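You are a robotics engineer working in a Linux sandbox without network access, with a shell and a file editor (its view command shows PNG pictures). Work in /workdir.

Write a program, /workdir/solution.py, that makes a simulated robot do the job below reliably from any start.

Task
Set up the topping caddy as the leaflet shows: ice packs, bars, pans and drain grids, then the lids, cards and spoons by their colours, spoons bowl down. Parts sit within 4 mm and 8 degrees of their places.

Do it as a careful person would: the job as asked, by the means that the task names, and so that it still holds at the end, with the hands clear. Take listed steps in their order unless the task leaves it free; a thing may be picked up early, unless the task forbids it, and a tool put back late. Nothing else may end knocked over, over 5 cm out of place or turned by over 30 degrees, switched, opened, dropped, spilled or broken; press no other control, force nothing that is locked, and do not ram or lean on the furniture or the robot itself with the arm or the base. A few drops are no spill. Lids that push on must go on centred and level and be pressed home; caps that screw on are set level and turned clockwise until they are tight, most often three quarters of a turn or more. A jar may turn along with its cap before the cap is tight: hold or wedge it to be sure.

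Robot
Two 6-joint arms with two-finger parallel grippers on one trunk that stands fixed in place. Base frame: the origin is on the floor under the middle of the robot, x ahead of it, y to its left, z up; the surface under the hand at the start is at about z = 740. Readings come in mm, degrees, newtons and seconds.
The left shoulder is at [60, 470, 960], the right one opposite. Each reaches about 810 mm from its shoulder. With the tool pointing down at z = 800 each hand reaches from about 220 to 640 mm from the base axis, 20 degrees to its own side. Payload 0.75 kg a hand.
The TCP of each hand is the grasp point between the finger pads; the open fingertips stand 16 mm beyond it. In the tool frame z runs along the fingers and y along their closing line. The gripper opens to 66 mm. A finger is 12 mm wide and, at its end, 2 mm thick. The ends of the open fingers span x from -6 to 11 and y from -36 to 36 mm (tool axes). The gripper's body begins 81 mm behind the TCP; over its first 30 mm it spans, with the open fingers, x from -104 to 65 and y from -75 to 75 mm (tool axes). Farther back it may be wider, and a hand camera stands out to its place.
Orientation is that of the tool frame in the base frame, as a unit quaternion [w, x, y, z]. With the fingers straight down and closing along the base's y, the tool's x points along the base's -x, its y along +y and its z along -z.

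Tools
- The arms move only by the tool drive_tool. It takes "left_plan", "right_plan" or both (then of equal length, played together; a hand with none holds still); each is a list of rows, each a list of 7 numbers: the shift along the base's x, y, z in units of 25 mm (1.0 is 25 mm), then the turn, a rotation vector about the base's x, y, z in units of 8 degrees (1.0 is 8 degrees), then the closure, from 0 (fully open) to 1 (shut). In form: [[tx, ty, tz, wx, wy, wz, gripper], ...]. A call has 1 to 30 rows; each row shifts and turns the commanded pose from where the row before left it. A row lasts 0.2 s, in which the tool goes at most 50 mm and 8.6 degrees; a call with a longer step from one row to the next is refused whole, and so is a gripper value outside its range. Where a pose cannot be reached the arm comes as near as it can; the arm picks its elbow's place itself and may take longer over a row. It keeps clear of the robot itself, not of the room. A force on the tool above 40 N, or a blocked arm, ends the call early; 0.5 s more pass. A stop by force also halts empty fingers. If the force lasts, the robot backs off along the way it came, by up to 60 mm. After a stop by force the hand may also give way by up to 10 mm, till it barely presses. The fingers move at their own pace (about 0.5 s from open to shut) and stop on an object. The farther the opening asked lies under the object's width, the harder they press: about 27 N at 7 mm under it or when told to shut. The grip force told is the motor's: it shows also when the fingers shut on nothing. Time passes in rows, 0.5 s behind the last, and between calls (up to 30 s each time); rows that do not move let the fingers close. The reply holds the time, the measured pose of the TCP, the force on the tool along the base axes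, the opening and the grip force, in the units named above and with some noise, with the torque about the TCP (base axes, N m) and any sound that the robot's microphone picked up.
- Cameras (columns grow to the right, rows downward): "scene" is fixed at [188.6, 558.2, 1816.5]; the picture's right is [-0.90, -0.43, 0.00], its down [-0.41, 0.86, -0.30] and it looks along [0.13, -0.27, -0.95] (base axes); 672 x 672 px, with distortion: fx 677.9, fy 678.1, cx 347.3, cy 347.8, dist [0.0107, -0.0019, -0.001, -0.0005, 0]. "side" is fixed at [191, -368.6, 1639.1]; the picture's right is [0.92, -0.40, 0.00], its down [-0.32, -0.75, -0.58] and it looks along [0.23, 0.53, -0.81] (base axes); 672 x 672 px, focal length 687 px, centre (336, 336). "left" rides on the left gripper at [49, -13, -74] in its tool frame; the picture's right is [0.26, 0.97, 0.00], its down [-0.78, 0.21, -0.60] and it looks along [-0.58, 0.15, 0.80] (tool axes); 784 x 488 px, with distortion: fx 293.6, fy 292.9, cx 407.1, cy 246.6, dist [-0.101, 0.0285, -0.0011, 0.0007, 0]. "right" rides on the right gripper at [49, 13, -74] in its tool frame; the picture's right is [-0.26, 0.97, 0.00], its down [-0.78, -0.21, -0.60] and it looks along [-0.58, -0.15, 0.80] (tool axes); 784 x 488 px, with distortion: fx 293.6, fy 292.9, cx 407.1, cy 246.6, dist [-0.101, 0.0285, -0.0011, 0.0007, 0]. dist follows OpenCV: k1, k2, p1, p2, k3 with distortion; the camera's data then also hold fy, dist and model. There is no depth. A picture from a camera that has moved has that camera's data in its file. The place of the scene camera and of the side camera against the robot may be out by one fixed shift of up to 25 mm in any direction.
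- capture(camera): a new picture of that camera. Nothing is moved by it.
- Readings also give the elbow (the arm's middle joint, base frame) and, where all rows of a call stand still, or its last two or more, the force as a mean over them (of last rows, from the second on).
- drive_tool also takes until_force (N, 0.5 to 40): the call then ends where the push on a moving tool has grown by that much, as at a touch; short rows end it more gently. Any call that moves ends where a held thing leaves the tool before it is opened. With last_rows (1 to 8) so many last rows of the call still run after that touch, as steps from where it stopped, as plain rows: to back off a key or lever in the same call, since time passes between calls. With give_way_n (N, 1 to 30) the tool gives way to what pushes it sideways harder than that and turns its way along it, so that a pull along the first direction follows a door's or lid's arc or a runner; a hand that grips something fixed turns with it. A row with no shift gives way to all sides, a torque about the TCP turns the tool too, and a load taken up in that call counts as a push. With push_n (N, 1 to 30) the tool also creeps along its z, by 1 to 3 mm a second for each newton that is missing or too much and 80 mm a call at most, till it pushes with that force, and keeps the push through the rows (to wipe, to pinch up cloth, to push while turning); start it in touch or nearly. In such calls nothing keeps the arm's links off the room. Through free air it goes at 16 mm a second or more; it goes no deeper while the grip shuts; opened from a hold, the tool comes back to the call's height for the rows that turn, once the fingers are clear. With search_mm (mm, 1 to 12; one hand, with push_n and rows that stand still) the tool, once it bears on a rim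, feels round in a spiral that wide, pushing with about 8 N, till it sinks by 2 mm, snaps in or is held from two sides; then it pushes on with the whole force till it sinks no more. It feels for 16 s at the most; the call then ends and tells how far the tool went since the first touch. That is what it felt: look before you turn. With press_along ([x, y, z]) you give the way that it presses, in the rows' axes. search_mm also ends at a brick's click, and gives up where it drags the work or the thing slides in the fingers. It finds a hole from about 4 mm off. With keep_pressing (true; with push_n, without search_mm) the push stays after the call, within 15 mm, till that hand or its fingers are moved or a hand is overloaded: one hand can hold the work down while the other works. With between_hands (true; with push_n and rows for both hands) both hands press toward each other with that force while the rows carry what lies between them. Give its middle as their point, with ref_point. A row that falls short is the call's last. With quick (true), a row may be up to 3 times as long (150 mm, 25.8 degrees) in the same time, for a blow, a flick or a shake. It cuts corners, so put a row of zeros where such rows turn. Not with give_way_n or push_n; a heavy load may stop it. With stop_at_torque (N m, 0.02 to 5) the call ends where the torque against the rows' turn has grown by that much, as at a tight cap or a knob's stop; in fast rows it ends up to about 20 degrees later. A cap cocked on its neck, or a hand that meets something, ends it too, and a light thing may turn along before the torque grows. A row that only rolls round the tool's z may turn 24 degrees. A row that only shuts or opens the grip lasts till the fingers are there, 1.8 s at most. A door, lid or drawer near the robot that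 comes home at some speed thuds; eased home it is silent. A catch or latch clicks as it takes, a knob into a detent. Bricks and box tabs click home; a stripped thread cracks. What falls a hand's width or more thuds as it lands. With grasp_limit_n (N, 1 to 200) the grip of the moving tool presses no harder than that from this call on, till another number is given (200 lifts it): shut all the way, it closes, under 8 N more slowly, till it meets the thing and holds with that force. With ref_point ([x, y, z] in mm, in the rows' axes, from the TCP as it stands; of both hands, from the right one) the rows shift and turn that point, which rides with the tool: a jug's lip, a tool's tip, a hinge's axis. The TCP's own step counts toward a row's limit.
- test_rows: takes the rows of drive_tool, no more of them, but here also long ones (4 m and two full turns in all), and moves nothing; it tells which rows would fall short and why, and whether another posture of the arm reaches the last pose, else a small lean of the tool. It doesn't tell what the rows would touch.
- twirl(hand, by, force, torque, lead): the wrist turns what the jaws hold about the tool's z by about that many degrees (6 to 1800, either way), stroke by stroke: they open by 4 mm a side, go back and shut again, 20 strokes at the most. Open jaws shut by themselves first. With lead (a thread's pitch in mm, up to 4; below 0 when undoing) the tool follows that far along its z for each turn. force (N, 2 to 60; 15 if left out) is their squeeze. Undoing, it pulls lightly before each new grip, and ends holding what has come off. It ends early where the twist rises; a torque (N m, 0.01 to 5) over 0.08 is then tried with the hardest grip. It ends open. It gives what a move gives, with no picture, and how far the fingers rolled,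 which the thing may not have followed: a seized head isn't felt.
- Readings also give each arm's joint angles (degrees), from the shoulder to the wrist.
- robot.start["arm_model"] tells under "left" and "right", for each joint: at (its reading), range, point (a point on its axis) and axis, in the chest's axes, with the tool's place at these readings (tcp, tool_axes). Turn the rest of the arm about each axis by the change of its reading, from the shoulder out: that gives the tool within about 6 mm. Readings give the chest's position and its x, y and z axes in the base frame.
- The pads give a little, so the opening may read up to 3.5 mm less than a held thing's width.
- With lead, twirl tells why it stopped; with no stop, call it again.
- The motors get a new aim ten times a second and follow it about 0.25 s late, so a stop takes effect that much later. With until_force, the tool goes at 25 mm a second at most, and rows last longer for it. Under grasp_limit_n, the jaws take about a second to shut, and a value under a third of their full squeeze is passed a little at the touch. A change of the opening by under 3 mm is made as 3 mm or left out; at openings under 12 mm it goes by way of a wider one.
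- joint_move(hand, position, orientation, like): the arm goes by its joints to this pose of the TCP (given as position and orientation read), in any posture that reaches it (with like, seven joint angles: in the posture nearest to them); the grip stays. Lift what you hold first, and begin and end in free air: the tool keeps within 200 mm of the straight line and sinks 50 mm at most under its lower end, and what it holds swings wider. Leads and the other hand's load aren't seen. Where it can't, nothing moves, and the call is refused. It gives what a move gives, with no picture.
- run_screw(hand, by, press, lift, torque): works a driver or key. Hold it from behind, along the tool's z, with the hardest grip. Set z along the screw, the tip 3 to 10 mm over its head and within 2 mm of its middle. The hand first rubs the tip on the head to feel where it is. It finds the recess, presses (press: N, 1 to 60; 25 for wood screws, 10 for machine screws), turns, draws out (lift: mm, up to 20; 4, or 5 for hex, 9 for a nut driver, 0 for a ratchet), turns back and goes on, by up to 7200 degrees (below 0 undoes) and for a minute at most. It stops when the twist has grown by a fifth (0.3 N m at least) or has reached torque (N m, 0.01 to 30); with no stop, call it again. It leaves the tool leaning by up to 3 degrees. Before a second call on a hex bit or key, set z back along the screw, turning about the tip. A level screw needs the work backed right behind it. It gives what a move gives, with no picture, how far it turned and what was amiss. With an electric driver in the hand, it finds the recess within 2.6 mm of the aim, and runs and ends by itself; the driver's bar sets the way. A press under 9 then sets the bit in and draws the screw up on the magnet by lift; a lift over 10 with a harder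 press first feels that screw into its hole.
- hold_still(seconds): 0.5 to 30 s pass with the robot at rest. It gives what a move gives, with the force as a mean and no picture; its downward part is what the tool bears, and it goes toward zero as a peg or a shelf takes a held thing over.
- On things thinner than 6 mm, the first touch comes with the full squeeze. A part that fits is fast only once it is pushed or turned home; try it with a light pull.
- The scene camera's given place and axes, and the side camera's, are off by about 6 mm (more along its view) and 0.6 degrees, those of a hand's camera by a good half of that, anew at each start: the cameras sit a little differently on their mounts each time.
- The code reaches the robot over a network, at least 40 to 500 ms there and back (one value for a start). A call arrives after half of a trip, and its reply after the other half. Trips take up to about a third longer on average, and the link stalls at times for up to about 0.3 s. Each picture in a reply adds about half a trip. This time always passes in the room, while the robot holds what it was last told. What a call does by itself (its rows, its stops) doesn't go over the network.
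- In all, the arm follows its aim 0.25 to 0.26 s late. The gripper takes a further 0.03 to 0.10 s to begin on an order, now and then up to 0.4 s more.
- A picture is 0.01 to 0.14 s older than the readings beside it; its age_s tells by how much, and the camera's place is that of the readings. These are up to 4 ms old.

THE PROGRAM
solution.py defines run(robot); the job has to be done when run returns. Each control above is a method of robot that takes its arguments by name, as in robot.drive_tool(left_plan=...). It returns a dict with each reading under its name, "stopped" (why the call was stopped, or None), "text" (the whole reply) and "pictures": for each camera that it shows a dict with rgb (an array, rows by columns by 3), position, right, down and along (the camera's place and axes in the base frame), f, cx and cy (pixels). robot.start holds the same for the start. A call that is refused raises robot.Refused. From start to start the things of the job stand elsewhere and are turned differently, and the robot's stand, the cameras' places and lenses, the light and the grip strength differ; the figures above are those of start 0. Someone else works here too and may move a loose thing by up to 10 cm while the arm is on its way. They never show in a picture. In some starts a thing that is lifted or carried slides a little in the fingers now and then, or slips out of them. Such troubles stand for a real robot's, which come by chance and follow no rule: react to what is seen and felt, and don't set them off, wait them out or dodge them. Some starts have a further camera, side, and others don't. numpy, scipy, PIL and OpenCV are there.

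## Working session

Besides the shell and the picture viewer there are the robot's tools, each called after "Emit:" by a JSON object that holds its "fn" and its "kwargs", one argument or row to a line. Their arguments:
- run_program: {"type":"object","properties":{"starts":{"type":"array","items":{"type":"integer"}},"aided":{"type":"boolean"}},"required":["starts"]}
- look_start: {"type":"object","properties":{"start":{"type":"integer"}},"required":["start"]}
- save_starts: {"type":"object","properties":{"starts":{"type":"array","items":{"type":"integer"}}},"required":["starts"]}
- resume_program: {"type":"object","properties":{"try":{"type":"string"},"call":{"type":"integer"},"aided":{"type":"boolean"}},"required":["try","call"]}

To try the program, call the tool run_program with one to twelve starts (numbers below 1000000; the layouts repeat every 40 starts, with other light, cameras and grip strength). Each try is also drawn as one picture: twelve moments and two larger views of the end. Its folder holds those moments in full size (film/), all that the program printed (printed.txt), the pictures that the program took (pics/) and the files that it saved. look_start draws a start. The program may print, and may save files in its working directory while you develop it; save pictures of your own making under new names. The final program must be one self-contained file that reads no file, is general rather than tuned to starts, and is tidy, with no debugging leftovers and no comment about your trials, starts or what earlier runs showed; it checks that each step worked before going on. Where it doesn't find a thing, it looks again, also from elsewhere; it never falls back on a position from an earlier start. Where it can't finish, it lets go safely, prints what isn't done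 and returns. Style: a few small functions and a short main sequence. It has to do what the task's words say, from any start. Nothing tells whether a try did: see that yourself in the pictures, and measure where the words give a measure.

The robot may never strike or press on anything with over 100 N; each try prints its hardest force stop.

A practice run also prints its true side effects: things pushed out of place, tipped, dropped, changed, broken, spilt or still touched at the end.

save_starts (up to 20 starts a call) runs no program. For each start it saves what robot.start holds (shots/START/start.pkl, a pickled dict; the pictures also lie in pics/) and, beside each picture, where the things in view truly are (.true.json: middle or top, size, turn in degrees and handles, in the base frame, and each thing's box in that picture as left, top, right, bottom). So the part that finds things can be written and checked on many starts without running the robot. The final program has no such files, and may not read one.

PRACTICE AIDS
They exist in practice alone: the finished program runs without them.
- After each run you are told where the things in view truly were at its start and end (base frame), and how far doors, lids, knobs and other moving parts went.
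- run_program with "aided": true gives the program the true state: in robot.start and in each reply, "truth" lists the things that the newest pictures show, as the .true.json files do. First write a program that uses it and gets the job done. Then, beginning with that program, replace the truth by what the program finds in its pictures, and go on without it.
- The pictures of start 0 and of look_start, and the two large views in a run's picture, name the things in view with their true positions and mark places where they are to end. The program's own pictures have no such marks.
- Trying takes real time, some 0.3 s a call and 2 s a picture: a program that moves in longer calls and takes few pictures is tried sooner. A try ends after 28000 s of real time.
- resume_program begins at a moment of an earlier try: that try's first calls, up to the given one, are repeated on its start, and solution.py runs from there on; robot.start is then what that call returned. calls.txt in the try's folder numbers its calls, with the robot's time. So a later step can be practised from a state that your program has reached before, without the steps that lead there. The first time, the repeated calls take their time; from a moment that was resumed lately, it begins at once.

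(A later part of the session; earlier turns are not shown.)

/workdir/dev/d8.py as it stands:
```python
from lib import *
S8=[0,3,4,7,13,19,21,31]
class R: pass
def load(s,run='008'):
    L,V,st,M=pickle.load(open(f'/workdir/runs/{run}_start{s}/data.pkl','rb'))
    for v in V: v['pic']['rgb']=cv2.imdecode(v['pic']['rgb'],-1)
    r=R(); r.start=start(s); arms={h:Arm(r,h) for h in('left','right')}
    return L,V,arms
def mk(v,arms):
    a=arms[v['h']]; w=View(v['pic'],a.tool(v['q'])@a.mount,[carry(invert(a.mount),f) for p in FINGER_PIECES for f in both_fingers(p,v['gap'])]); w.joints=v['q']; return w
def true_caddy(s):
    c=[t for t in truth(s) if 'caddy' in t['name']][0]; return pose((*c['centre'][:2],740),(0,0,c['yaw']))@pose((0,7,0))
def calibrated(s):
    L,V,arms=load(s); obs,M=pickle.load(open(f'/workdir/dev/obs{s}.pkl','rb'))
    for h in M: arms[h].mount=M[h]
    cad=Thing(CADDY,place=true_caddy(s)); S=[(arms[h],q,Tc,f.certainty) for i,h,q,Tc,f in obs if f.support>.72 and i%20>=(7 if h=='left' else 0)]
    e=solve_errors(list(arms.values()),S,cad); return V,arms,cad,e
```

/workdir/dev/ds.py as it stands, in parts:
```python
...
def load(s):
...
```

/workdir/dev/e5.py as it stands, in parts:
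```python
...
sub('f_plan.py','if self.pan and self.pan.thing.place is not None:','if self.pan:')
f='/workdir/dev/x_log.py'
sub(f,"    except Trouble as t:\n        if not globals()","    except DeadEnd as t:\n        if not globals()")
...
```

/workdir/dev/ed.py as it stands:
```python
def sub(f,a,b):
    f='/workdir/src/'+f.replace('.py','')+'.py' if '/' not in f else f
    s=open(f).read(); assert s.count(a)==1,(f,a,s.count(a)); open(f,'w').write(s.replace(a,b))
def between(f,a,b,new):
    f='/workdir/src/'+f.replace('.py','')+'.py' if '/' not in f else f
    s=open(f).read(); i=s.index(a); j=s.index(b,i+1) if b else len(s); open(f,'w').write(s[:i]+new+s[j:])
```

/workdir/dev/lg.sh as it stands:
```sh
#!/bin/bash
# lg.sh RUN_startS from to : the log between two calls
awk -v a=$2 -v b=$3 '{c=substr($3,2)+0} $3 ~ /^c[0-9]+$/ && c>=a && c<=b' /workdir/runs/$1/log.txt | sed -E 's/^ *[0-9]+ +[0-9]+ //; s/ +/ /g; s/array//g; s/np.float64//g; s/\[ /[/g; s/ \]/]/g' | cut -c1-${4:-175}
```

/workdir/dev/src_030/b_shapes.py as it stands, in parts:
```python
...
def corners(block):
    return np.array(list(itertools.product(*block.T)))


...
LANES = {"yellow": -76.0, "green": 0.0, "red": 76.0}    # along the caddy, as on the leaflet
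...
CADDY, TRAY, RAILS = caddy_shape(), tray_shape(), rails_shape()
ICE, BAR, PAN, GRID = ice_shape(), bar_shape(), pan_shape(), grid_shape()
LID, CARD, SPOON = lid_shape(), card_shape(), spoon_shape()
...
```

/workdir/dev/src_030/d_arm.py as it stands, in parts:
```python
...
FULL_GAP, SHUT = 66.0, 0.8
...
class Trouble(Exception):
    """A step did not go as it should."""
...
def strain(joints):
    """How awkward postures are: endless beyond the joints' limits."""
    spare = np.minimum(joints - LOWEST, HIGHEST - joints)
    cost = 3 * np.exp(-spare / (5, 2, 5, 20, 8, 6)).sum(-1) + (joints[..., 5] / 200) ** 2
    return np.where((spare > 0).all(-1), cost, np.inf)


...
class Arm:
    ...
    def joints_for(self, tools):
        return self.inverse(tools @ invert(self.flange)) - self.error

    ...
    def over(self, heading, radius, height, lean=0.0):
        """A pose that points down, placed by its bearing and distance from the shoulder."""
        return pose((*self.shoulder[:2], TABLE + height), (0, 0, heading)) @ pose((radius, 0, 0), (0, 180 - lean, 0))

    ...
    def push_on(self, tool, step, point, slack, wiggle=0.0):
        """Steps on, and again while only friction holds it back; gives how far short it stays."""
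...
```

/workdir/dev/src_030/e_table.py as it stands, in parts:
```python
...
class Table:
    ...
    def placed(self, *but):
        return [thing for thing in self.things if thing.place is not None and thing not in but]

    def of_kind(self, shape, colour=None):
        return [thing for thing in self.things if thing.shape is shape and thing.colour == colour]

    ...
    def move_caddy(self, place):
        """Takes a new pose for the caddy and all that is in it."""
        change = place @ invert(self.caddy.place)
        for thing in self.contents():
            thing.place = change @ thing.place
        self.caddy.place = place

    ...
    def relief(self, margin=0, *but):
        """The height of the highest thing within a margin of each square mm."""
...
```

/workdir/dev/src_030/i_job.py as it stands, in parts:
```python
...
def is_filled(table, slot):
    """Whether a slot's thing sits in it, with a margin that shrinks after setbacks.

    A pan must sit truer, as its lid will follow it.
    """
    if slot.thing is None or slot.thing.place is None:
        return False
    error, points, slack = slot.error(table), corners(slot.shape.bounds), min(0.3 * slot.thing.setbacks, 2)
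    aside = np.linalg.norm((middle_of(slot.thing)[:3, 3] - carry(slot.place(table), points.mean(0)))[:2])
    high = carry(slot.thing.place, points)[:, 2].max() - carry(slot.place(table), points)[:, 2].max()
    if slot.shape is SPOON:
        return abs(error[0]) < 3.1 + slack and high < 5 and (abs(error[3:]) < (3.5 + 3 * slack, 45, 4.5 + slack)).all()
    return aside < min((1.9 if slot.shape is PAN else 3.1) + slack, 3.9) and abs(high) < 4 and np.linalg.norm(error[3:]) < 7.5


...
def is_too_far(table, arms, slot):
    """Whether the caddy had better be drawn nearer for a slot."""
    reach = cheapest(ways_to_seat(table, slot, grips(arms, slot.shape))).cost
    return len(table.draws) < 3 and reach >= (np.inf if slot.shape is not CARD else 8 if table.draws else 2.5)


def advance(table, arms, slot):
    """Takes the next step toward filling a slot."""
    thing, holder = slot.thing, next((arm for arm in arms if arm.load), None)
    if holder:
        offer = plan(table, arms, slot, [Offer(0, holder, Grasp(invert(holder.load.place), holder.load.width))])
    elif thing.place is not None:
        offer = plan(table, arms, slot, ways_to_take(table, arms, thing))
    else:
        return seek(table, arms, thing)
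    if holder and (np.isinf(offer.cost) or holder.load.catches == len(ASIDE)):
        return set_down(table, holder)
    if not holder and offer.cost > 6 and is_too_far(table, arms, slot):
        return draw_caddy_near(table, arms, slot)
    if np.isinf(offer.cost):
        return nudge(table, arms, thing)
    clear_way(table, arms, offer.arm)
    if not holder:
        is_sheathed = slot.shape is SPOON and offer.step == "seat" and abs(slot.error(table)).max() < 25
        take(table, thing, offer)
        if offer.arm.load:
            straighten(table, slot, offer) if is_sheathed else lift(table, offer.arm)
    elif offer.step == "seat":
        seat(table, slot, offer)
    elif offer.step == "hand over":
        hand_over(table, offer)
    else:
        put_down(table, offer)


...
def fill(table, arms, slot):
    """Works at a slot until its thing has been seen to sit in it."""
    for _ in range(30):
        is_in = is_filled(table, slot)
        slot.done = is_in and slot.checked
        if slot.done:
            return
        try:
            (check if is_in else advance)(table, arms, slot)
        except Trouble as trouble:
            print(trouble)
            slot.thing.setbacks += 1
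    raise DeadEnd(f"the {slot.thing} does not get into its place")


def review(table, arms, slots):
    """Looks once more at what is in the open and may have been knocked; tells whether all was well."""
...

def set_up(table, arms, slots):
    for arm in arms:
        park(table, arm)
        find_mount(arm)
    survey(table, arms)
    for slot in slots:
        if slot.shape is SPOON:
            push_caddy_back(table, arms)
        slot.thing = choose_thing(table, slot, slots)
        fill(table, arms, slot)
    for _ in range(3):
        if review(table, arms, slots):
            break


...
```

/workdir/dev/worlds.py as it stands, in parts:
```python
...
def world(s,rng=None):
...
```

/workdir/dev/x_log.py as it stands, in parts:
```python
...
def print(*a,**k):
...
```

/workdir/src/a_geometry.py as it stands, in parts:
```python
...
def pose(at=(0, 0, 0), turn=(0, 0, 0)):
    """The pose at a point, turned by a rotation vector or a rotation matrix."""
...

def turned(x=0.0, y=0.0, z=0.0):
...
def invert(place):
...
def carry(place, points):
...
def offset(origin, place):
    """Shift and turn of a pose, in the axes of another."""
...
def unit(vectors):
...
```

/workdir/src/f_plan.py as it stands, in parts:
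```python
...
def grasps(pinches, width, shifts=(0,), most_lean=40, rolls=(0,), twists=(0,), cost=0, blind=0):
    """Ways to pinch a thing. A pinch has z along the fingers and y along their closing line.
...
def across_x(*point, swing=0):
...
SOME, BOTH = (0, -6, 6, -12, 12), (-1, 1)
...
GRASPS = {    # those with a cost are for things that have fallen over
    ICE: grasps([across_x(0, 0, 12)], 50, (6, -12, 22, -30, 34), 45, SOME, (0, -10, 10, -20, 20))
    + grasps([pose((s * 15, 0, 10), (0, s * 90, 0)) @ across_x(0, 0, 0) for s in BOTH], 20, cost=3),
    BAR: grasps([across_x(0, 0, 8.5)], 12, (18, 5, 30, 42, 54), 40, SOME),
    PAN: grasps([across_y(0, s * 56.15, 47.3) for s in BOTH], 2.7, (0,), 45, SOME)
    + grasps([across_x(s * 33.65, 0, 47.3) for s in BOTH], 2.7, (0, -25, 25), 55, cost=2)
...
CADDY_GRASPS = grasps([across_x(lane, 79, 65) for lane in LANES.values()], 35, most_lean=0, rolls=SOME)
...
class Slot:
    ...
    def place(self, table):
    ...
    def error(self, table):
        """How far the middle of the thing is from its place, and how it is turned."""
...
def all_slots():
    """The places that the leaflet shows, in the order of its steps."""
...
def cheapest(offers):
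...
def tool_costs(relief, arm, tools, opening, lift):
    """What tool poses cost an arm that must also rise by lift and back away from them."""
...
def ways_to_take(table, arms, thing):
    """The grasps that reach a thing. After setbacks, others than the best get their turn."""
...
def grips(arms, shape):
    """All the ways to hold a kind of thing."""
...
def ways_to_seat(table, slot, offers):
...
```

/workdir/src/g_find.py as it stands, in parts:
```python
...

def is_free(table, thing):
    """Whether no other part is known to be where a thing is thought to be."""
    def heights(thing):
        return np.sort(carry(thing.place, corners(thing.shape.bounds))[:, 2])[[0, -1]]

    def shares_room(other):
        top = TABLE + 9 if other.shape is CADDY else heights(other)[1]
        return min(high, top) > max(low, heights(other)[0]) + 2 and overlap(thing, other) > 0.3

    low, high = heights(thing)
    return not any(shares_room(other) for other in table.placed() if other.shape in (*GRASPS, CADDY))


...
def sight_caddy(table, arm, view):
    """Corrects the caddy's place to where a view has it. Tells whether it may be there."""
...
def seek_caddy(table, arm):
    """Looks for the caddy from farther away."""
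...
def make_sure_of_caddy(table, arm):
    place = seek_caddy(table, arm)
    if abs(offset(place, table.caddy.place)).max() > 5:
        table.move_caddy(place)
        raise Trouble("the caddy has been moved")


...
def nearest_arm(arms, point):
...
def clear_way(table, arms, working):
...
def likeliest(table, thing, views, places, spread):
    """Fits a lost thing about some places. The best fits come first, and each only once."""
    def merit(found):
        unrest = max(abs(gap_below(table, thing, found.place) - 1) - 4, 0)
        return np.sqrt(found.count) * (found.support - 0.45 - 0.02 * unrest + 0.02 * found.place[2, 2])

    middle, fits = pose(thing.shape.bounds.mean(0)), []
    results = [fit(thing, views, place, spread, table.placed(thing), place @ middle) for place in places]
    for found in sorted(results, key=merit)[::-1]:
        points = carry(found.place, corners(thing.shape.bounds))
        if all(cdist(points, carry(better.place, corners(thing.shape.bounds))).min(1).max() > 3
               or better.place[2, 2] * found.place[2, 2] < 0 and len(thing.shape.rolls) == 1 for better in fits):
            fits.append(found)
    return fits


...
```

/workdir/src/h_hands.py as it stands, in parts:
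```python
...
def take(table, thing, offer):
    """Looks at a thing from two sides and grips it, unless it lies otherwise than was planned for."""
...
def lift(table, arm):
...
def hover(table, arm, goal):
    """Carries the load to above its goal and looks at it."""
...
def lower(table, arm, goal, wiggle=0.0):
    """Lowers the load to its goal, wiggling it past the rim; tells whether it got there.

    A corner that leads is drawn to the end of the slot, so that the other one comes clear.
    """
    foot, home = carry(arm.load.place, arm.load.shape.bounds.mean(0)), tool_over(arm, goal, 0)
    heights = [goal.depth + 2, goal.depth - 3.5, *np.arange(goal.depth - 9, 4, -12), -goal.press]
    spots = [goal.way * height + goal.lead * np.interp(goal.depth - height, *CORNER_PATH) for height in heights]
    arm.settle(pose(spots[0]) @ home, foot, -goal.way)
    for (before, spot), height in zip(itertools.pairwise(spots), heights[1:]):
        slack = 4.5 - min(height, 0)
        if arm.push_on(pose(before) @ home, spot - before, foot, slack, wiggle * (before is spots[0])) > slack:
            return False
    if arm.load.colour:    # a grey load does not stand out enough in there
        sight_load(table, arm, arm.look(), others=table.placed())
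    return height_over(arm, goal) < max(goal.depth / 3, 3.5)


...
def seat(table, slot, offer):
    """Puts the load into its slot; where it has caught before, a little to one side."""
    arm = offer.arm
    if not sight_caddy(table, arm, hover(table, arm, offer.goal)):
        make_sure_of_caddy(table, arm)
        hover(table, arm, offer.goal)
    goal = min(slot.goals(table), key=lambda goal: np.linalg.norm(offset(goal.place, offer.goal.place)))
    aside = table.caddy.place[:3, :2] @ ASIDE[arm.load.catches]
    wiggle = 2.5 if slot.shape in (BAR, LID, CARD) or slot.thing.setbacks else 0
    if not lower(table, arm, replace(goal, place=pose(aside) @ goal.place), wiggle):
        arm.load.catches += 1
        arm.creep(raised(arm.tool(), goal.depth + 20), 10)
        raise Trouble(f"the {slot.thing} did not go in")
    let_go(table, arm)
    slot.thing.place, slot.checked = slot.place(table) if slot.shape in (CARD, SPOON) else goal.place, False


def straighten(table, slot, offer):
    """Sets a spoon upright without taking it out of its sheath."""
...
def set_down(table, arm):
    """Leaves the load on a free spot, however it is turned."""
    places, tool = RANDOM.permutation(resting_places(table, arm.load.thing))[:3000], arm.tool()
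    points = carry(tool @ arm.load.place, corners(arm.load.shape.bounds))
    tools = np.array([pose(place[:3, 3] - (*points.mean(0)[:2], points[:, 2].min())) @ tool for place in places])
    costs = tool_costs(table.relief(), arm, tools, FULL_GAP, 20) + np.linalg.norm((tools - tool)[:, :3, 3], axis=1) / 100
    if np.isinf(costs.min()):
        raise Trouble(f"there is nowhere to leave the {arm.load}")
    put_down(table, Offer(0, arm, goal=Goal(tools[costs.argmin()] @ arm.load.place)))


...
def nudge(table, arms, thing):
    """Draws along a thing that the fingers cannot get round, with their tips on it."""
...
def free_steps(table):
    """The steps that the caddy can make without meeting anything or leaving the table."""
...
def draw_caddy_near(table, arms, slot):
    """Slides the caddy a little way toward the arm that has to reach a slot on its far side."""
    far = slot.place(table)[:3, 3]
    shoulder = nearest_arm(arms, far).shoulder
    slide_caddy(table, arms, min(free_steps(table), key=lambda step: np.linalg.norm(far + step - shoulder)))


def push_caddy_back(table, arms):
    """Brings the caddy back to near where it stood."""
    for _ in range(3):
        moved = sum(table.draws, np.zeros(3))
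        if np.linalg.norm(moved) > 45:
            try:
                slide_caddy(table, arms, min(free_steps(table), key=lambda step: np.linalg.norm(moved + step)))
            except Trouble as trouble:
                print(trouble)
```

```bash
cd /workdir; bash dev/lg.sh 032_start1018 690 1007 200 | grep -E "FILL|SEEN|PRINT|PLAN|LOWER|DONE|straighten|nudge" | sed 's/np.True_/T/; s/np.False_/F/' | cut -c1-190
```

```text
c696 -> ('PLAN', 'seat', 'left', (0.2), ([549.7, 161.5, 814.7, 70.4, -70. , -68.2]), 'hold', ([0.5, 57.5, 2. , 72.9, -72.6, 67.1]))
c710 -> ('LOWER', 'yellow spoon', T, (-1.9), 'true', (([1. , -0.1, 1.5]), 'yaw', 0.0, 'tilt', 1))
c716 SEEN yellow spoon [0.4 0.1 -1.2 -1.3 -3.2 -0.7] true (([1. , 1.9, -0.5]), 'yaw', 0.0, 'tilt', 2)
c716 DONE yellow spoon [0.4 0.1 -1.2 -1.3 -3.2 -0.7] true (([1. , 1.9, -0.5]), 'yaw', 0.0, 'tilt', 2)
c716 FILL green spoon 0.0
c716 -> ('PLAN', 'hand over', 'right', (8.3), ([409.1, 52.4, 890.1, 38.4, -57.6, -62.9]), 'hold', ([0. , -8.5, 17.2, -124.7, -124.7, -5.4]))
c728 -> ('PLAN', 'hand over', 'right', (7.9), ([408.3, 52.7, 890.5, 37.7, -57.2, -63.1]), 'hold', ([0.2, -8.9, 16.2, -124.5, -124.1, -6.3]))
c743 -> ('PLAN', 'seat', 'left', (0.7), ([550.2, 82.3, 813.7, 70.1, -70.1, -69.1]), 'hold', ([-0.1, 60.5, 4.3, 84. , -80.4, 58.1]))
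c757 -> ('LOWER', 'green spoon', T, (-4.6), 'true', (([0. , -0.1, -0.5]), 'yaw', 2.0, 'tilt', 1))
c763 SEEN green spoon [0.3 0.2 0.8 1.8 -10. -1.3] true (([0. , -0.1, 0.5]), 'yaw', 2.0, 'tilt', 1)
c763 DONE green spoon [0.3 0.2 0.8 1.8 -10. -1.3] true (([0. , -0.1, 0.5]), 'yaw', 2.0, 'tilt', 1)
c763 FILL red spoon 76.0
c763 -> ('PLAN', 'seat', 'right', (11.2), ([549.8, 7.6, 814.2, 70. , -70.1, -68.9]), 'hold', ([0. , 54.4, 12.5, 107.3, -107.3, 33.8]))
c774 PRINT the fingers met something at the red spoon
c774 -> ('PLAN', 'hand over', 'right', (11.8), ([482.3, -116.7, 878.6, 29.3, 7.9, 29.3]), 'hold', ([0. , -7.6, 17.5, 127.3, 127.3, 0.]))
c787 -> ('PLAN', 'hand over', 'right', (11.4), ([436.5, -111.8, 884.3, 48.8, 4.2, 9.6]), 'hold', ([0.3, -7.9, 17.8, -127.1, -126.5, -1.2]))
c802 -> ('PLAN', 'seat', 'left', (0.7), ([549.8, 7.6, 814.2, 70. , -70.1, -68.9]), 'hold', ([-8.9, 53.3, 5. , 86. , 31.3, 31.3]))
c817 -> ('LOWER', 'red spoon', T, (3.6), 'true', (([-76. , 0.9, 0.5]), 'yaw', 2.0, 'tilt', 1))
c823 SEEN red spoon [8.2 -1.1 -2.2 -3. 2.5 -9.7] true (([-76. , 0.9, 0.5]), 'yaw', 2.0, 'tilt', 0)
c823 PRINT the red spoon does not sit right
c823 -> ('PLAN', 'seat', 'right', (5.2), ([549.8, 7.9, 814.4, 70.2, -70.1, -68.8]), 'hold', ([5.9, 55.6, 5. , 84.9, -35.2, -35.2]))
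c828 -> ('PLAN', 'seat', 'right', (6.7), ([549.8, 7.9, 814.4, 70.2, -70.1, -68.8]), 'hold', ([0. , 52.8, 14.1, 97.5, 97.5, -45.5]))
c839 straighten 
c846 -> ('LOWER', 'red spoon', T, (1.6), 'true', (([-76. , 0.9, -0.5]), 'yaw', 1.0, 'tilt', 1))
c853 SEEN red spoon [-2.7 -0.5 -4.1 -5.5 -14.3 2.1] true (([-76. , 0.9, -0.5]), 'yaw', 1.0, 'tilt', 1)
c853 PRINT the red spoon does not sit right
c853 DONE red spoon [-2.7 -0.5 -4.1 -5.5 -14.3 2.1] true (([-76. , 0.9, -0.5]), 'yaw', 1.0, 'tilt', 1)
c853 FILL yellow lid -76.0
c858 SEEN yellow lid [-0.8 -0.1 0.2 -0.1 -0.3 -0.] true (([0. , 0. , 0.5]), 'yaw', 0.0, 'tilt', 0)
c858 DONE yellow lid [-0.8 -0.1 0.2 -0.1 -0.3 -0.] true (([0. , 0. , 0.5]), 'yaw', 0.0, 'tilt', 0)
c858 FILL green lid 0.0
c862 SEEN green lid [0.7 -0.5 1.1 0.2 -0.3 0.] true (([1. , 0. , 0.5]), 'yaw', 0.0, 'tilt', 0)
c862 DONE green lid [0.7 -0.5 1.1 0.2 -0.3 0.] true (([1. , 0. , 0.5]), 'yaw', 0.0, 'tilt', 0)
c862 FILL red lid 76.0
c865 SEEN red lid [0.2 1. 1.2 0.2 0.1 -0.3] true (([-75. , 0. , 0.5]), 'yaw', 0.0, 'tilt', 0)
c865 DONE red lid [0.2 1. 1.2 0.2 0.1 -0.3] true (([-75. , 0. , 0.5]), 'yaw', 0.0, 'tilt', 0)
c865 FILL yellow card -76.0
c868 SEEN yellow card [-0. 0.4 1.2 0.4 0.3 0.3] true (([1. , 0.1, 0.]), 'yaw', 1.0, 'tilt', 0)
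c868 DONE yellow card [-0. 0.4 1.2 0.4 0.3 0.3] true (([1. , 0.1, 0.]), 'yaw', 1.0, 'tilt', 0)
c868 FILL green card 0.0
c871 SEEN green card [-0.7 -0.5 1.2 -1. -0.1 0.2] true (([0. , 0.1, 0.]), 'yaw', 1.0, 'tilt', 0)
c871 DONE green card [-0.7 -0.5 1.2 -1. -0.1 0.2] true (([0. , 0.1, 0.]), 'yaw', 1.0, 'tilt', 0)
c871 FILL red card 76.0
c874 SEEN red card [0.6 -0.7 0.6 -0.6 -0.2 -0.4] true (([-76. , 0.1, 0.]), 'yaw', 1.0, 'tilt', 0)
c874 DONE red card [0.6 -0.7 0.6 -0.6 -0.2 -0.4] true (([-76. , 0.1, 0.]), 'yaw', 1.0, 'tilt', 0)
c874 FILL yellow spoon -76.0
c877 SEEN yellow spoon [-0.1 -0.1 -2.3 -3.7 -11.1 -0.6] true (([1. , 3.9, -0.5]), 'yaw', 0.0, 'tilt', 6)
c877 PRINT the yellow spoon does not sit right
c877 DONE yellow spoon [-0.1 -0.1 -2.3 -3.7 -11.1 -0.6] true (([1. , 3.9, -0.5]), 'yaw', 0.0, 'tilt', 6)
c877 FILL green spoon 0.0
c880 SEEN green spoon [-1.3 -0.1 -1.6 -0.5 0.6 0.5] true (([0. , 0.9, -0.5]), 'yaw', 1.0, 'tilt', 1)
c880 DONE green spoon [-1.3 -0.1 -1.6 -0.5 0.6 0.5] true (([0. , 0.9, -0.5]), 'yaw', 1.0, 'tilt', 1)
c880 FILL red spoon 76.0
c883 SEEN red spoon [-2. -0.4 -3.4 -6.7 -4. 1.3] true (([-76. , 0.9, -0.5]), 'yaw', 1.0, 'tilt', 1)
c883 PRINT the red spoon does not sit right
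c883 DONE red spoon [-2. -0.4 -3.4 -6.7 -4. 1.3] true (([-76. , 0.9, -0.5]), 'yaw', 1.0, 'tilt', 1)
c883 FILL yellow lid -76.0
c886 SEEN yellow lid [-1. -0. 0.7 -0.4 -0.6 -0.2] true (([0. , 0. , 0.5]), 'yaw', 0.0, 'tilt', 0)
c886 DONE yellow lid [-1. -0. 0.7 -0.4 -0.6 -0.2] true (([0. , 0. , 0.5]), 'yaw', 0.0, 'tilt', 0)
c886 FILL green lid 0.0
c890 SEEN green lid [0.5 -0.7 0.9 -0.6 -0.2 0.2] true (([1. , 0. , 0.5]), 'yaw', 0.0, 'tilt', 0)
c890 DONE green lid [0.5 -0.7 0.9 -0.6 -0.2 0.2] true (([1. , 0. , 0.5]), 'yaw', 0.0, 'tilt', 0)
c890 FILL red lid 76.0
c894 SEEN red lid [0.4 0.8 0.7 -0.3 2.2 0.1] true (([-75. , 0. , 0.5]), 'yaw', 0.0, 'tilt', 0)
c894 DONE red lid [0.4 0.8 0.7 -0.3 2.2 0.1] true (([-75. , 0. , 0.5]), 'yaw', 0.0, 'tilt', 0)
c894 FILL yellow card -76.0
c898 SEEN yellow card [0.2 0.3 0. 0.3 0.2 0.7] true (([1. , 0.1, 0.]), 'yaw', 1.0, 'tilt', 0)
c898 DONE yellow card [0.2 0.3 0. 0.3 0.2 0.7] true (([1. , 0.1, 0.]), 'yaw', 1.0, 'tilt', 0)
c898 FILL green card 0.0
c901 SEEN green card [-0.2 -0.5 1.3 -0.9 -0.2 0.3] true (([0. , 0.1, 0.]), 'yaw', 1.0, 'tilt', 0)
c901 DONE green card [-0.2 -0.5 1.3 -0.9 -0.2 0.3] true (([0. , 0.1, 0.]), 'yaw', 1.0, 'tilt', 0)
c901 FILL red card 76.0
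c904 SEEN red card [1.1 -0.5 0.7 -0.8 0.1 -0.1] true (([-76. , 0.1, 0.]), 'yaw', 1.0, 'tilt', 0)
c904 DONE red card [1.1 -0.5 0.7 -0.8 0.1 -0.1] true (([-76. , 0.1, 0.]), 'yaw', 1.0, 'tilt', 0)
c904 FILL yellow spoon -76.0
c907 SEEN yellow spoon [0.5 -0.2 -3.7 -5.2 -3.3 -1.4] true (([1. , 3.9, -0.5]), 'yaw', 0.0, 'tilt', 6)
c907 PRINT the yellow spoon does not sit right
c907 DONE yellow spoon [0.5 -0.2 -3.7 -5.2 -3.3 -1.4] true (([1. , 3.9, -0.5]), 'yaw', 0.0, 'tilt', 6)
c907 FILL green spoon 0.0
c911 SEEN green spoon [-0.2 0. -0.6 -0.3 -1.1 -0.4] true (([0. , 0.9, -0.5]), 'yaw', 1.0, 'tilt', 1)
c911 DONE green spoon [-0.2 0. -0.6 -0.3 -1.1 -0.4] true (([0. , 0.9, -0.5]), 'yaw', 1.0, 'tilt', 1)
c911 FILL red spoon 76.0
c914 SEEN red spoon [-2.8 -0.8 -4. -6.5 -3.8 1.9] true (([-76. , 0.9, -0.5]), 'yaw', 1.0, 'tilt', 1)
c914 DONE red spoon [-2.8 -0.8 -4. -6.5 -3.8 1.9] true (([-76. , 0.9, -0.5]), 'yaw', 1.0, 'tilt', 1)
c914 FILL yellow lid -76.0
c917 SEEN yellow lid [-0.3 -0.4 1. 0.1 -0.7 -0.4] true (([0. , 0. , 0.5]), 'yaw', 0.0, 'tilt', 0)
c917 DONE yellow lid [-0.3 -0.4 1. 0.1 -0.7 -0.4] true (([0. , 0. , 0.5]), 'yaw', 0.0, 'tilt', 0)
c917 FILL green lid 0.0
c921 SEEN green lid [0.6 -0.9 1.2 -0.6 -0.2 0.3] true (([1. , 0. , 0.5]), 'yaw', 0.0, 'tilt', 0)
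c921 DONE green lid [0.6 -0.9 1.2 -0.6 -0.2 0.3] true (([1. , 0. , 0.5]), 'yaw', 0.0, 'tilt', 0)
c921 FILL red lid 76.0
c926 SEEN red lid [0.2 0.7 0.8 -0.4 1.2 0.3] true (([-75. , 0. , 0.5]), 'yaw', 0.0, 'tilt', 0)
c926 DONE red lid [0.2 0.7 0.8 -0.4 1.2 0.3] true (([-75. , 0. , 0.5]), 'yaw', 0.0, 'tilt', 0)
c926 FILL yellow card -76.0
c931 SEEN yellow card [0.3 0.1 0.2 0.1 0.5 0.7] true (([1. , 0.1, 0.]), 'yaw', 1.0, 'tilt', 0)
c931 DONE yellow card [0.3 0.1 0.2 0.1 0.5 0.7] true (([1. , 0.1, 0.]), 'yaw', 1.0, 'tilt', 0)
c931 FILL green card 0.0
c934 SEEN green card [-0.5 -0.7 1.5 -0.6 -0.3 -0.] true (([0. , 0.1, 0.]), 'yaw', 1.0, 'tilt', 0)
c934 DONE green card [-0.5 -0.7 1.5 -0.6 -0.3 -0.] true (([0. , 0.1, 0.]), 'yaw', 1.0, 'tilt', 0)
c934 FILL red card 76.0
c938 SEEN red card [0.5 -0.4 0.9 -0.2 -0.1 -0.2] true (([-76. , 0.1, 0.]), 'yaw', 1.0, 'tilt', 0)
c938 DONE red card [0.5 -0.4 0.9 -0.2 -0.1 -0.2] true (([-76. , 0.1, 0.]), 'yaw', 1.0, 'tilt', 0)
c938 FILL yellow spoon -76.0
c941 SEEN yellow spoon [-1.6 -0.5 -4.4 -6.3 -9.2 1.] true (([1. , 3.9, -0.5]), 'yaw', 0.0, 'tilt', 6)
c941 PRINT the yellow spoon does not sit right
c941 -> ('PLAN', 'seat', 'left', (0.9), ([550.6, 159.1, 815.1, 70.4, -70.3, -68.8]), 'hold', ([-0. , 57.3, 4.3, 76.6, -76.6, 64.3]))
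c946 DONE yellow spoon [0.1 -0.6 -3.5 -5.5 -2.5 0.2] true (([1. , 3.9, -0.5]), 'yaw', 0.0, 'tilt', 6)
c946 FILL green spoon 0.0
c949 SEEN green spoon [0.2 -0.2 -0.9 -0. 2.7 -0.5] true (([0. , 0.9, -0.5]), 'yaw', 1.0, 'tilt', 1)
c949 DONE green spoon [0.2 -0.2 -0.9 -0. 2.7 -0.5] true (([0. , 0.9, -0.5]), 'yaw', 1.0, 'tilt', 1)
c949 FILL red spoon 76.0
c953 SEEN red spoon [-2.6 -0.5 -3. -8. 1.3 1.9] true (([-76. , 0.9, -0.5]), 'yaw', 1.0, 'tilt', 1)
c953 PRINT the red spoon does not sit right
c953 -> ('PLAN', 'seat', 'left', (5.2), ([550.5, 7.6, 814.4, 70.1, -70.1, -68.7]), 'hold', ([0. , 51.9, 14.6, 100.8, 100.8, -41.8]))
c962 straighten 
c969 -> ('LOWER', 'red spoon', T, (0.9), 'true', (([-76. , 1.9, -0.5]), 'yaw', 1.0, 'tilt', 1))
c976 SEEN red spoon [7.6 -0.5 -2.8 -5.3 -1.1 -8.8] true (([-76. , 1.9, -0.5]), 'yaw', 1.0, 'tilt', 1)
c976 PRINT the red spoon does not sit right
c976 -> ('PLAN', 'seat', 'right', (5.7), ([549.8, 7.8, 814.4, 70.2, -70.5, -69.]), 'hold', ([5.9, 55.6, 5. , 84.9, -35.2, -35.2]))
c981 -> ('PLAN', 'seat', 'right', (5.6), ([549.8, 7.8, 814.4, 70.2, -70.5, -69.]), 'hold', ([0. , 51.9, 14.6, 100.8, 100.8, -41.8]))
c992 straighten 
c999 -> ('LOWER', 'red spoon', T, (2.3), 'true', (([-76. , 1.9, -0.5]), 'yaw', 1.0, 'tilt', 2))
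c1006 SEEN red spoon [-2. 0.4 -0.5 -1.6 -5.8 1.1] true (([-76. , 1.9, -0.5]), 'yaw', 1.0, 'tilt', 2)
c1006 DONE red spoon [-2. 0.4 -0.5 -1.6 -5.8 1.1] true (([-76. , 1.9, -0.5]), 'yaw', 1.0, 'tilt', 2)
c1007 PRINT the caddy is set up
```

```bash
cd /workdir/dev; cp -r ../src src_032; cat > /tmp/e1.py <<'E'
import sys; sys.path.insert(0,'/workdir/dev')
from ed import *
# grid, and other deep things, that stop a little short
sub('h_hands','''        if arm.push_on(pose(before) @ home, spot - before, foot, slack, wiggle * (before is spots[0])) > slack:
            return False
''','''        short = arm.push_on(pose(before) @ home, spot - before, foot, slack, wiggle * (before is spots[0]))
        if short > slack + (height < 0) * goal.depth / 8:    # far enough in, it drops the rest of the way
            return False
''')
# caddy sought again after catches
sub('h_hands','''    if not sight_caddy(table, arm, hover(table, arm, offer.goal)):
''','''    if not sight_caddy(table, arm, hover(table, arm, offer.goal)) or arm.load.catches == 3:
''')
sub('g_find','''    place = seek_caddy(table, arm)
    if abs(offset(place, table.caddy.place)).max() > 5:
''','''    place, points = seek_caddy(table, arm), corners(CADDY.bounds)
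    if np.linalg.norm(carry(place, points) - carry(table.caddy.place, points), axis=1).max() > 7:
''')
# set down in a tray
sub('h_hands','''    """Leaves the load on a free spot, however it is turned."""''','''    """Leaves the load on a free spot, however it is turned: if it can, amid a tray, as it may fall over."""''')
sub('h_hands','''    costs = tool_costs(table.relief(), arm, tools, FULL_GAP, 20) + np.linalg.norm((tools - tool)[:, :3, 3], axis=1) / 100
''','''    middles = [thing.place[:2, 3] for thing in table.of_kind(TRAY) or [table.caddy]]
    costs = tool_costs(table.relief(), arm, tools, FULL_GAP, 20) + cdist(places[:, :2, 3], middles).min(1) / 30
''')
# tray rims are not bars
sub('g_find','''def is_free(table, thing):
''','''def is_rim(table, thing, place):
    """Whether what looks like a bar is the rim of a tray."""
    middles = [abs(carry(invert(tray.place) @ place, BAR.bounds.mean(0))) for tray in table.of_kind(TRAY)]
    return thing.shape is BAR and any(abs(max(x - 137.5, y - 162.5)) < 5.5 and z < 13 for x, y, z in middles)


def is_free(table, thing):
''')
sub('g_find','''    return not any(shares_room(other) for other in table.placed() if other.shape in (*GRASPS, CADDY))
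''','''    others = [other for other in table.placed() if other.shape in (*GRASPS, CADDY)]
    return not any(map(shares_room, others)) and not is_rim(table, thing, thing.place)
''')
sub('g_find','''    for found in sorted(results, key=merit)[::-1]:
''','''    results = [replace(found, support=0) if is_rim(table, thing, found.place) else found for found in results]
    for found in sorted(results, key=merit)[::-1]:
''')
# spoons
sub('i_job','''(3.5 + 3 * slack, 45, 4.5 + slack)''','''(max(3.5, 1.7 + 3 * slack), 45, 4.5 + slack)''')
sub('i_job','''    return len(table.draws) < 3 and reach >= (np.inf if slot.shape is not CARD else 8 if table.draws else 2.5)
''','''    return len(table.draws) < 3 and reach >= (np.inf if slot.shape not in (CARD, SPOON) else 8 if table.draws else 2.5)


def is_sheathed(table, slot):
    return slot.shape is SPOON and abs(slot.error(table))[[0, 1, 2, 3, 5]].max() < 25
''')
sub('i_job','''    if np.isinf(offer.cost):
        return nudge(table, arms, thing)
    clear_way(table, arms, offer.arm)
    if not holder:
        is_sheathed = slot.shape is SPOON and offer.step == "seat" and abs(slot.error(table)).max() < 25
        take(table, thing, offer)
        if offer.arm.load:
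            straighten(table, slot, offer) if is_sheathed else lift(table, offer.arm)
''','''    if np.isinf(offer.cost):
        return draw_caddy_near(table, arms, slot) if is_sheathed(table, slot) else nudge(table, arms, thing)
    clear_way(table, arms, offer.arm)
    if not holder:
        stays_in = offer.step == "seat" and is_sheathed(table, slot)
        take(table, thing, offer)
        if offer.arm.load:
            straighten(table, slot, offer) if stays_in else lift(table, offer.arm)
''')
sub('i_job','''    for _ in range(30):
        is_in''','''    for _ in range(40):
        is_in''')
sub('i_job','''def set_up(table, arms, slots):
''','''def in_order(table, arms, slots):
    """The slots step by step. Of the spoons the farthest comes first, so that no hand reaches over one."""
    def distance(slot):
        return min(np.linalg.norm(slot.place(table)[:3, 3] - arm.shoulder) for arm in arms)
    return sorted(slots, key=lambda slot: (slot.shape is SPOON) / distance(slot))


def set_up(table, arms, slots):
''')
sub('i_job','''    for slot in slots:
        if slot.shape is SPOON:
''','''    for slot in in_order(table, arms, slots):
        if slot.shape is SPOON:
''')
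sub('i_job','''    for _ in range(3):
        if review(''','''    for _ in range(3):
        push_caddy_back(table, arms)
        if review(''')
E
python /tmp/e1.py; cat x_only.py x_cards.py x_strict.py x_guard.py x_lim.py | cut -c1-200; cat lib.py | head -20 | cut -c1-160
```

```text
_all=all_slots
def all_slots(): return [s for s in _all() if s.shape.name in ONLY]
ONLY=('card',)
LOOSE=0
import signal as _signal, faulthandler as _fh, time as _time, sys as _sys
cv2.setNumThreads(1)
class _Guard:
    """watchdog: ends the try if it computes too long between calls or runs too long"""
    def __init__(s,robot,total):
        s._r=robot; s._end=_time.time()+total; s.Refused=robot.Refused; s.start=robot.start; s.n=0; s.busy=0.0
        def boom(*a): raise KeyboardInterrupt('watchdog')
        try: _signal.signal(_signal.SIGALRM,boom); s._sig=True
        except ValueError: s._sig=False
        s._arm()
    def _arm(s):
        if s._sig: _signal.alarm(240)
        _fh.dump_traceback_later(300,exit=True,file=_sys.__stderr__)
    def off(s):
        if s._sig: _signal.alarm(0)
        _fh.cancel_dump_traceback_later()
    def __getattr__(s,name):
        f=getattr(s._r,name)
        def call(**k):
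            if _time.time()>s._end: raise KeyboardInterrupt('total time')
            s._arm(); s.n+=1; t=_time.time(); r=f(**k); s.busy+=_time.time()-t; s._arm(); return r
        return call
_inner=run
def run(robot):
    g=_Guard(robot,globals().get('LIMIT',2400)); t=_time.time()
    try: _inner(g)
    except KeyboardInterrupt:
        import traceback; print('CRASH','watchdog',[f.name for f in traceback.extract_tb(_sys.exc_info()[2])][3:9])
    finally:
        g.off(); print('calls',g.n,'real %.0f s, in robot %.0f s, cpu %.0f s'%(_time.time()-t,g.busy,_time.process_time()),'rss',__import__('resource').getrusage(0).ru_maxrss//1024,flush=True)
LIMIT=3300; SPOONS=[(416,248),(507,225),(551,168)]
import glob,time,sys,pickle
import numpy as np, cv2
from common import truth,start,save,gam,sheet,plot
import types; _m=sys.modules[__name__]
for _f in sorted(glob.glob(__import__('os').environ.get('SRC','/workdir/src')+'/[a-y]_*.py')): exec(compile(open(_f).read(),_f,'exec'))
np.set_printoptions(suppress=True,linewidth=200,precision=2)
def draw(view,items,others=(),sc=1,g=.7,mask=False,im=None):
    im=gam(view.data['rgb'][...,:3],g) if im is None else im
    if mask: im=im.copy(); im[view.clear==0]=im[view.clear==0]//2+np.uint8([0,60,0])
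    if sc!=1: im=cv2.resize(im,None,fx=sc,fy=sc,interpolation=cv2.INTER_CUBIC)
    im=np.ascontiguousarray(im)
    for th,pl in items:
        P,px,n=visible_edges(th.shape,pl,view,[o for o in others if o is not th])
        if not len(P): continue
        w,k=view.edges_near(px,n,4,th.colour); ok=((abs(w)<1.3)&(k>0)).any(1)
        for q,o in zip(px,ok): cv2.circle(im,tuple(np.round((q+.5)*sc-.5).astype(int)),1,(255,0,255) if o else (0,255,255),-1)
    return im
def toolT(r,h):
    from scipy.spatial.transform import Rotation as Rot
    q=r[h+'_orientation']; return pose(r[h+'_position'],Rot.from_quat([*q[1:],q[0]]).as_matrix())
```

```bash
cd /workdir/dev; cat > /tmp/e2.py <<'E'
import sys; sys.path.insert(0,'/workdir/dev')
from ed import *
sub('i_job','abs(slot.error(table))[[0, 1, 2, 3, 5]].max() < 25','abs(slot.error(table)).max() < 25')
sub('h_hands','''    far = slot.place(table)[:3, 3]
    shoulder =''','''    if len(table.draws) > 3:
        raise Trouble(f"no hand gets at the place of the {slot.thing}")
    far = slot.place(table)[:3, 3]
    shoulder =''')
E
python /tmp/e2.py; cat > q14.py <<'E'
import lib
from worlds import *
import lib
for lean in (0,30):
  lib.CADDY_GRASPS[:]=grasps([across_x(lane, 79, 65) for lane in LANES.values()], 35, most_lean=lean, rolls=SOME)
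  for s in (2,7,8,12,13,14,16,17,18,21,25,28,31,37,4,9,19,20,27):
    T,arms=world(s); slots=all_slots()
    for sl in slots:
        used=[o.thing for o in slots]; sl.thing=[t for t in T.of_kind(sl.shape,sl.colour) if t not in used][0]
        if sl.shape is not SPOON: sl.thing.place=sl.place(T)
    sl=[x for x in in_order(T,arms,slots) if x.shape is SPOON][0]
    if s in(4,9,19,20,27): sl=max((x for x in slots if x.shape is CARD),key=lambda x:min(np.linalg.norm(x.place(T)[:3,3]-a.shoulder) for a in arms))
    far=sl.place(T)[:3,3]; sh=nearest_arm(arms,far).shoulder
    step=min(free_steps(T),key=lambda st:np.linalg.norm(far+st-sh)); c=T.caddy
    def price(o):
        tool=c.place@o.tool; lever=abs(np.cross(tool[:3,3]-c.place[:3,3],unit(step))[2]); return o.cost+lever/40+strain(o.arm.joints_for(pose(step)@tool)),lever
    o=min(ways_to_take(T,arms,c),key=price,default=None)
    before=cheapest(ways_to_seat(T,sl,grips(arms,sl.shape))).cost
    txt=o and (o.arm.side,o.tool[:3,3].round(),o.tool[:3,2].round(2),np.round(price(o),1))
    T.move_caddy(pose(step)@c.place)
    print(lean,s,sl.thing,step.round(),txt,'%.1f -> %.1f'%(before,cheapest(ways_to_seat(T,sl,grips(arms,sl.shape))).cost),flush=True)
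E
timeout 500 python q14.py | sed 's/array//g'
```

```text
0 2 yellow spoon [-26.  10.   0.] ('right', ([76., 76., 76.]), ([ 0.,  0., -1.]), ([  2.9, 106.5])) 3.5 -> 2.6
0 7 red spoon [-32.  27.   0.] None 4.9 -> 1.9
0 8 red spoon [-32.  27.   0.] ('left', ([-78.,  82.,  76.]), ([ 0.21,  0.  , -0.98]), ([  6.3, 112.8])) 5.5 -> 2.1
0 12 red spoon [-36.  21.   0.] ('left', ([-76.,  82.,  76.]), ([ 0.,  0., -1.]), ([  3. , 111.1])) 4.4 -> 1.7
0 13 red spoon [-36.  21.   0.] ('left', ([-77.,  82.,  76.]), ([ 0.1 ,  0.  , -0.99]), ([  3.7, 111.3])) 5.5 -> 2.3
0 14 red spoon [-32.  27.   0.] None 4.8 -> 1.8
0 16 red spoon [-39.  14.   0.] None 2.7 -> 1.2
0 17 red spoon [-39.  14.   0.] ('left', ([-77.,  82.,  76.]), ([ 0.1 ,  0.  , -0.99]), ([  4.7, 105.1])) 6.3 -> 3.4
0 18 red spoon [-32.  27.   0.] ('left', ([-76.,  82.,  76.]), ([ 0.,  0., -1.]), ([  3.3, 110.7])) 3.9 -> 1.2
0 21 yellow spoon [-32.  27.   0.] ('left', ([76., 82., 76.]), ([ 0.,  0., -1.]), ([  3.4, 111.4])) 4.0 -> 1.6
0 25 red spoon [-36.  21.   0.] ('left', ([-77.,  82.,  76.]), ([ 0.1 ,  0.  , -0.99]), ([  4.4, 112.1])) 5.9 -> 2.7
0 28 red spoon [-32. -27.   0.] ('left', ([-78.,  76.,  76.]), ([ 0.21,  0.  , -0.98]), ([ 8.4, 12.8])) 5.2 -> 2.8
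0 31 yellow spoon [-36.  21.   0.] ('left', ([76., 82., 76.]), ([ 0.,  0., -1.]), ([  2.9, 110.4])) 2.7 -> 1.4
0 37 yellow spoon [-32. -27.   0.] ('right', ([76., 76., 76.]), ([ 0.,  0., -1.]), ([ 0.8, 17.1])) 5.9 -> 2.0
0 4 red card [-36.  21.   0.] ('left', ([-76.,  76.,  76.]), ([ 0.,  0., -1.]), ([ 0.7, 19. ])) 1.0 -> 0.4
0 9 red card [-32.  27.   0.] ('left', ([-76.,  76.,  76.]), ([ 0.,  0., -1.]), ([ 0.6, 18.4])) 4.9 -> 0.9
0 19 yellow card [-39.  14.   0.] ('left', ([76., 76., 76.]), ([ 0.,  0., -1.]), ([ 0.9, 29.4])) inf -> 1.4
0 20 yellow card [-32.  27.   0.] ('left', ([76., 76., 76.]), ([ 0.,  0., -1.]), ([ 0.4, 11. ])) inf -> 4.4
0 27 red card [-27.  32.   0.] ('left', ([-76.,  76.,  76.]), ([ 0.,  0., -1.]), ([ 0.9, 29.4])) 3.2 -> 0.7
30 2 yellow spoon [-26.  10.   0.] ('left', ([-0., 78., 76.]), ([ 0.  ,  0.34, -0.94]), ([ 2.5, 62.8])) 3.5 -> 2.6
30 7 red spoon [-32.  27.   0.] ('left', ([-0., 77., 76.]), ([ 0.  ,  0.42, -0.91]), ([ 3.2, 48.3])) 4.9 -> 1.9
30 8 red spoon [-32.  27.   0.] ('left', ([-76.,  80.,  76.]), ([ 0.  ,  0.17, -0.98]), ([  3.1, 109.8])) 5.5 -> 2.1
30 12 red spoon [-36.  21.   0.] ('left', ([-0., 79., 76.]), ([ 0.  ,  0.26, -0.97]), ([ 2.3, 52.6])) 4.4 -> 1.7
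30 13 red spoon [-36.  21.   0.] ('left', ([-0., 78., 76.]), ([ 0.  ,  0.34, -0.94]), ([ 2.4, 48.9])) 5.5 -> 2.3
30 14 red spoon [-32.  27.   0.] ('left', ([-0., 77., 76.]), ([ 0.  ,  0.42, -0.91]), ([ 3.1, 41.8])) 4.8 -> 1.8
30 16 red spoon [-39.  14.   0.] ('left', ([-0., 78., 76.]), ([ 0.  ,  0.34, -0.94]), ([ 1.3, 12.2])) 2.7 -> 1.2
30 17 red spoon [-39.  14.   0.] ('left', ([-76.,  80.,  76.]), ([ 0.  ,  0.17, -0.98]), ([  2.9, 103.2])) 6.3 -> 3.4
30 18 red spoon [-32.  27.   0.] ('left', ([-0., 79., 76.]), ([ 0.  ,  0.26, -0.97]), ([ 2. , 50.6])) 3.9 -> 1.2
30 21 yellow spoon [-32.  27.   0.] ('left', ([-0., 79., 76.]), ([ 0.  ,  0.26, -0.97]), ([ 2.1, 55.6])) 4.0 -> 1.6
30 25 red spoon [-36.  21.   0.] ('left', ([-76.,  80.,  76.]), ([ 0.  ,  0.17, -0.98]), ([  3. , 109.9])) 5.9 -> 2.7
30 28 red spoon [-32. -27.   0.] ('left', ([-76.,  79.,  76.]), ([ 0.  ,  0.26, -0.97]), ([0.9, 9.6])) 5.2 -> 2.8
30 31 yellow spoon [-36.  21.   0.] ('left', ([-0., 79., 76.]), ([ 0.  ,  0.26, -0.97]), ([ 2.3, 64.4])) 2.7 -> 1.4
30 37 yellow spoon [-32. -27.   0.] ('right', ([76., 77., 76.]), ([ 0.  , -0.09, -1.  ]), ([ 0.6, 17.9])) 5.9 -> 2.0
30 4 red card [-36.  21.   0.] ('left', ([-76.,  75.,  76.]), ([-0.  ,  0.09, -1.  ]), ([ 0.7, 18.2])) 1.0 -> 0.4
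30 9 red card [-32.  27.   0.] ('left', ([-76.,  76.,  76.]), ([ 0.,  0., -1.]), ([ 0.6, 18.4])) 4.9 -> 0.9
30 19 yellow card [-39.  14.   0.] ('left', ([76., 76., 76.]), ([ 0.,  0., -1.]), ([ 0.9, 29.4])) inf -> 1.4
30 20 yellow card [-32.  27.   0.] ('left', ([76., 76., 76.]), ([ 0.,  0., -1.]), ([ 0.4, 11. ])) inf -> 4.4
30 27 red card [-27.  32.   0.] ('left', ([-76.,  76.,  76.]), ([ 0.,  0., -1.]), ([ 0.9, 29.4])) 3.2 -> 0.7
```

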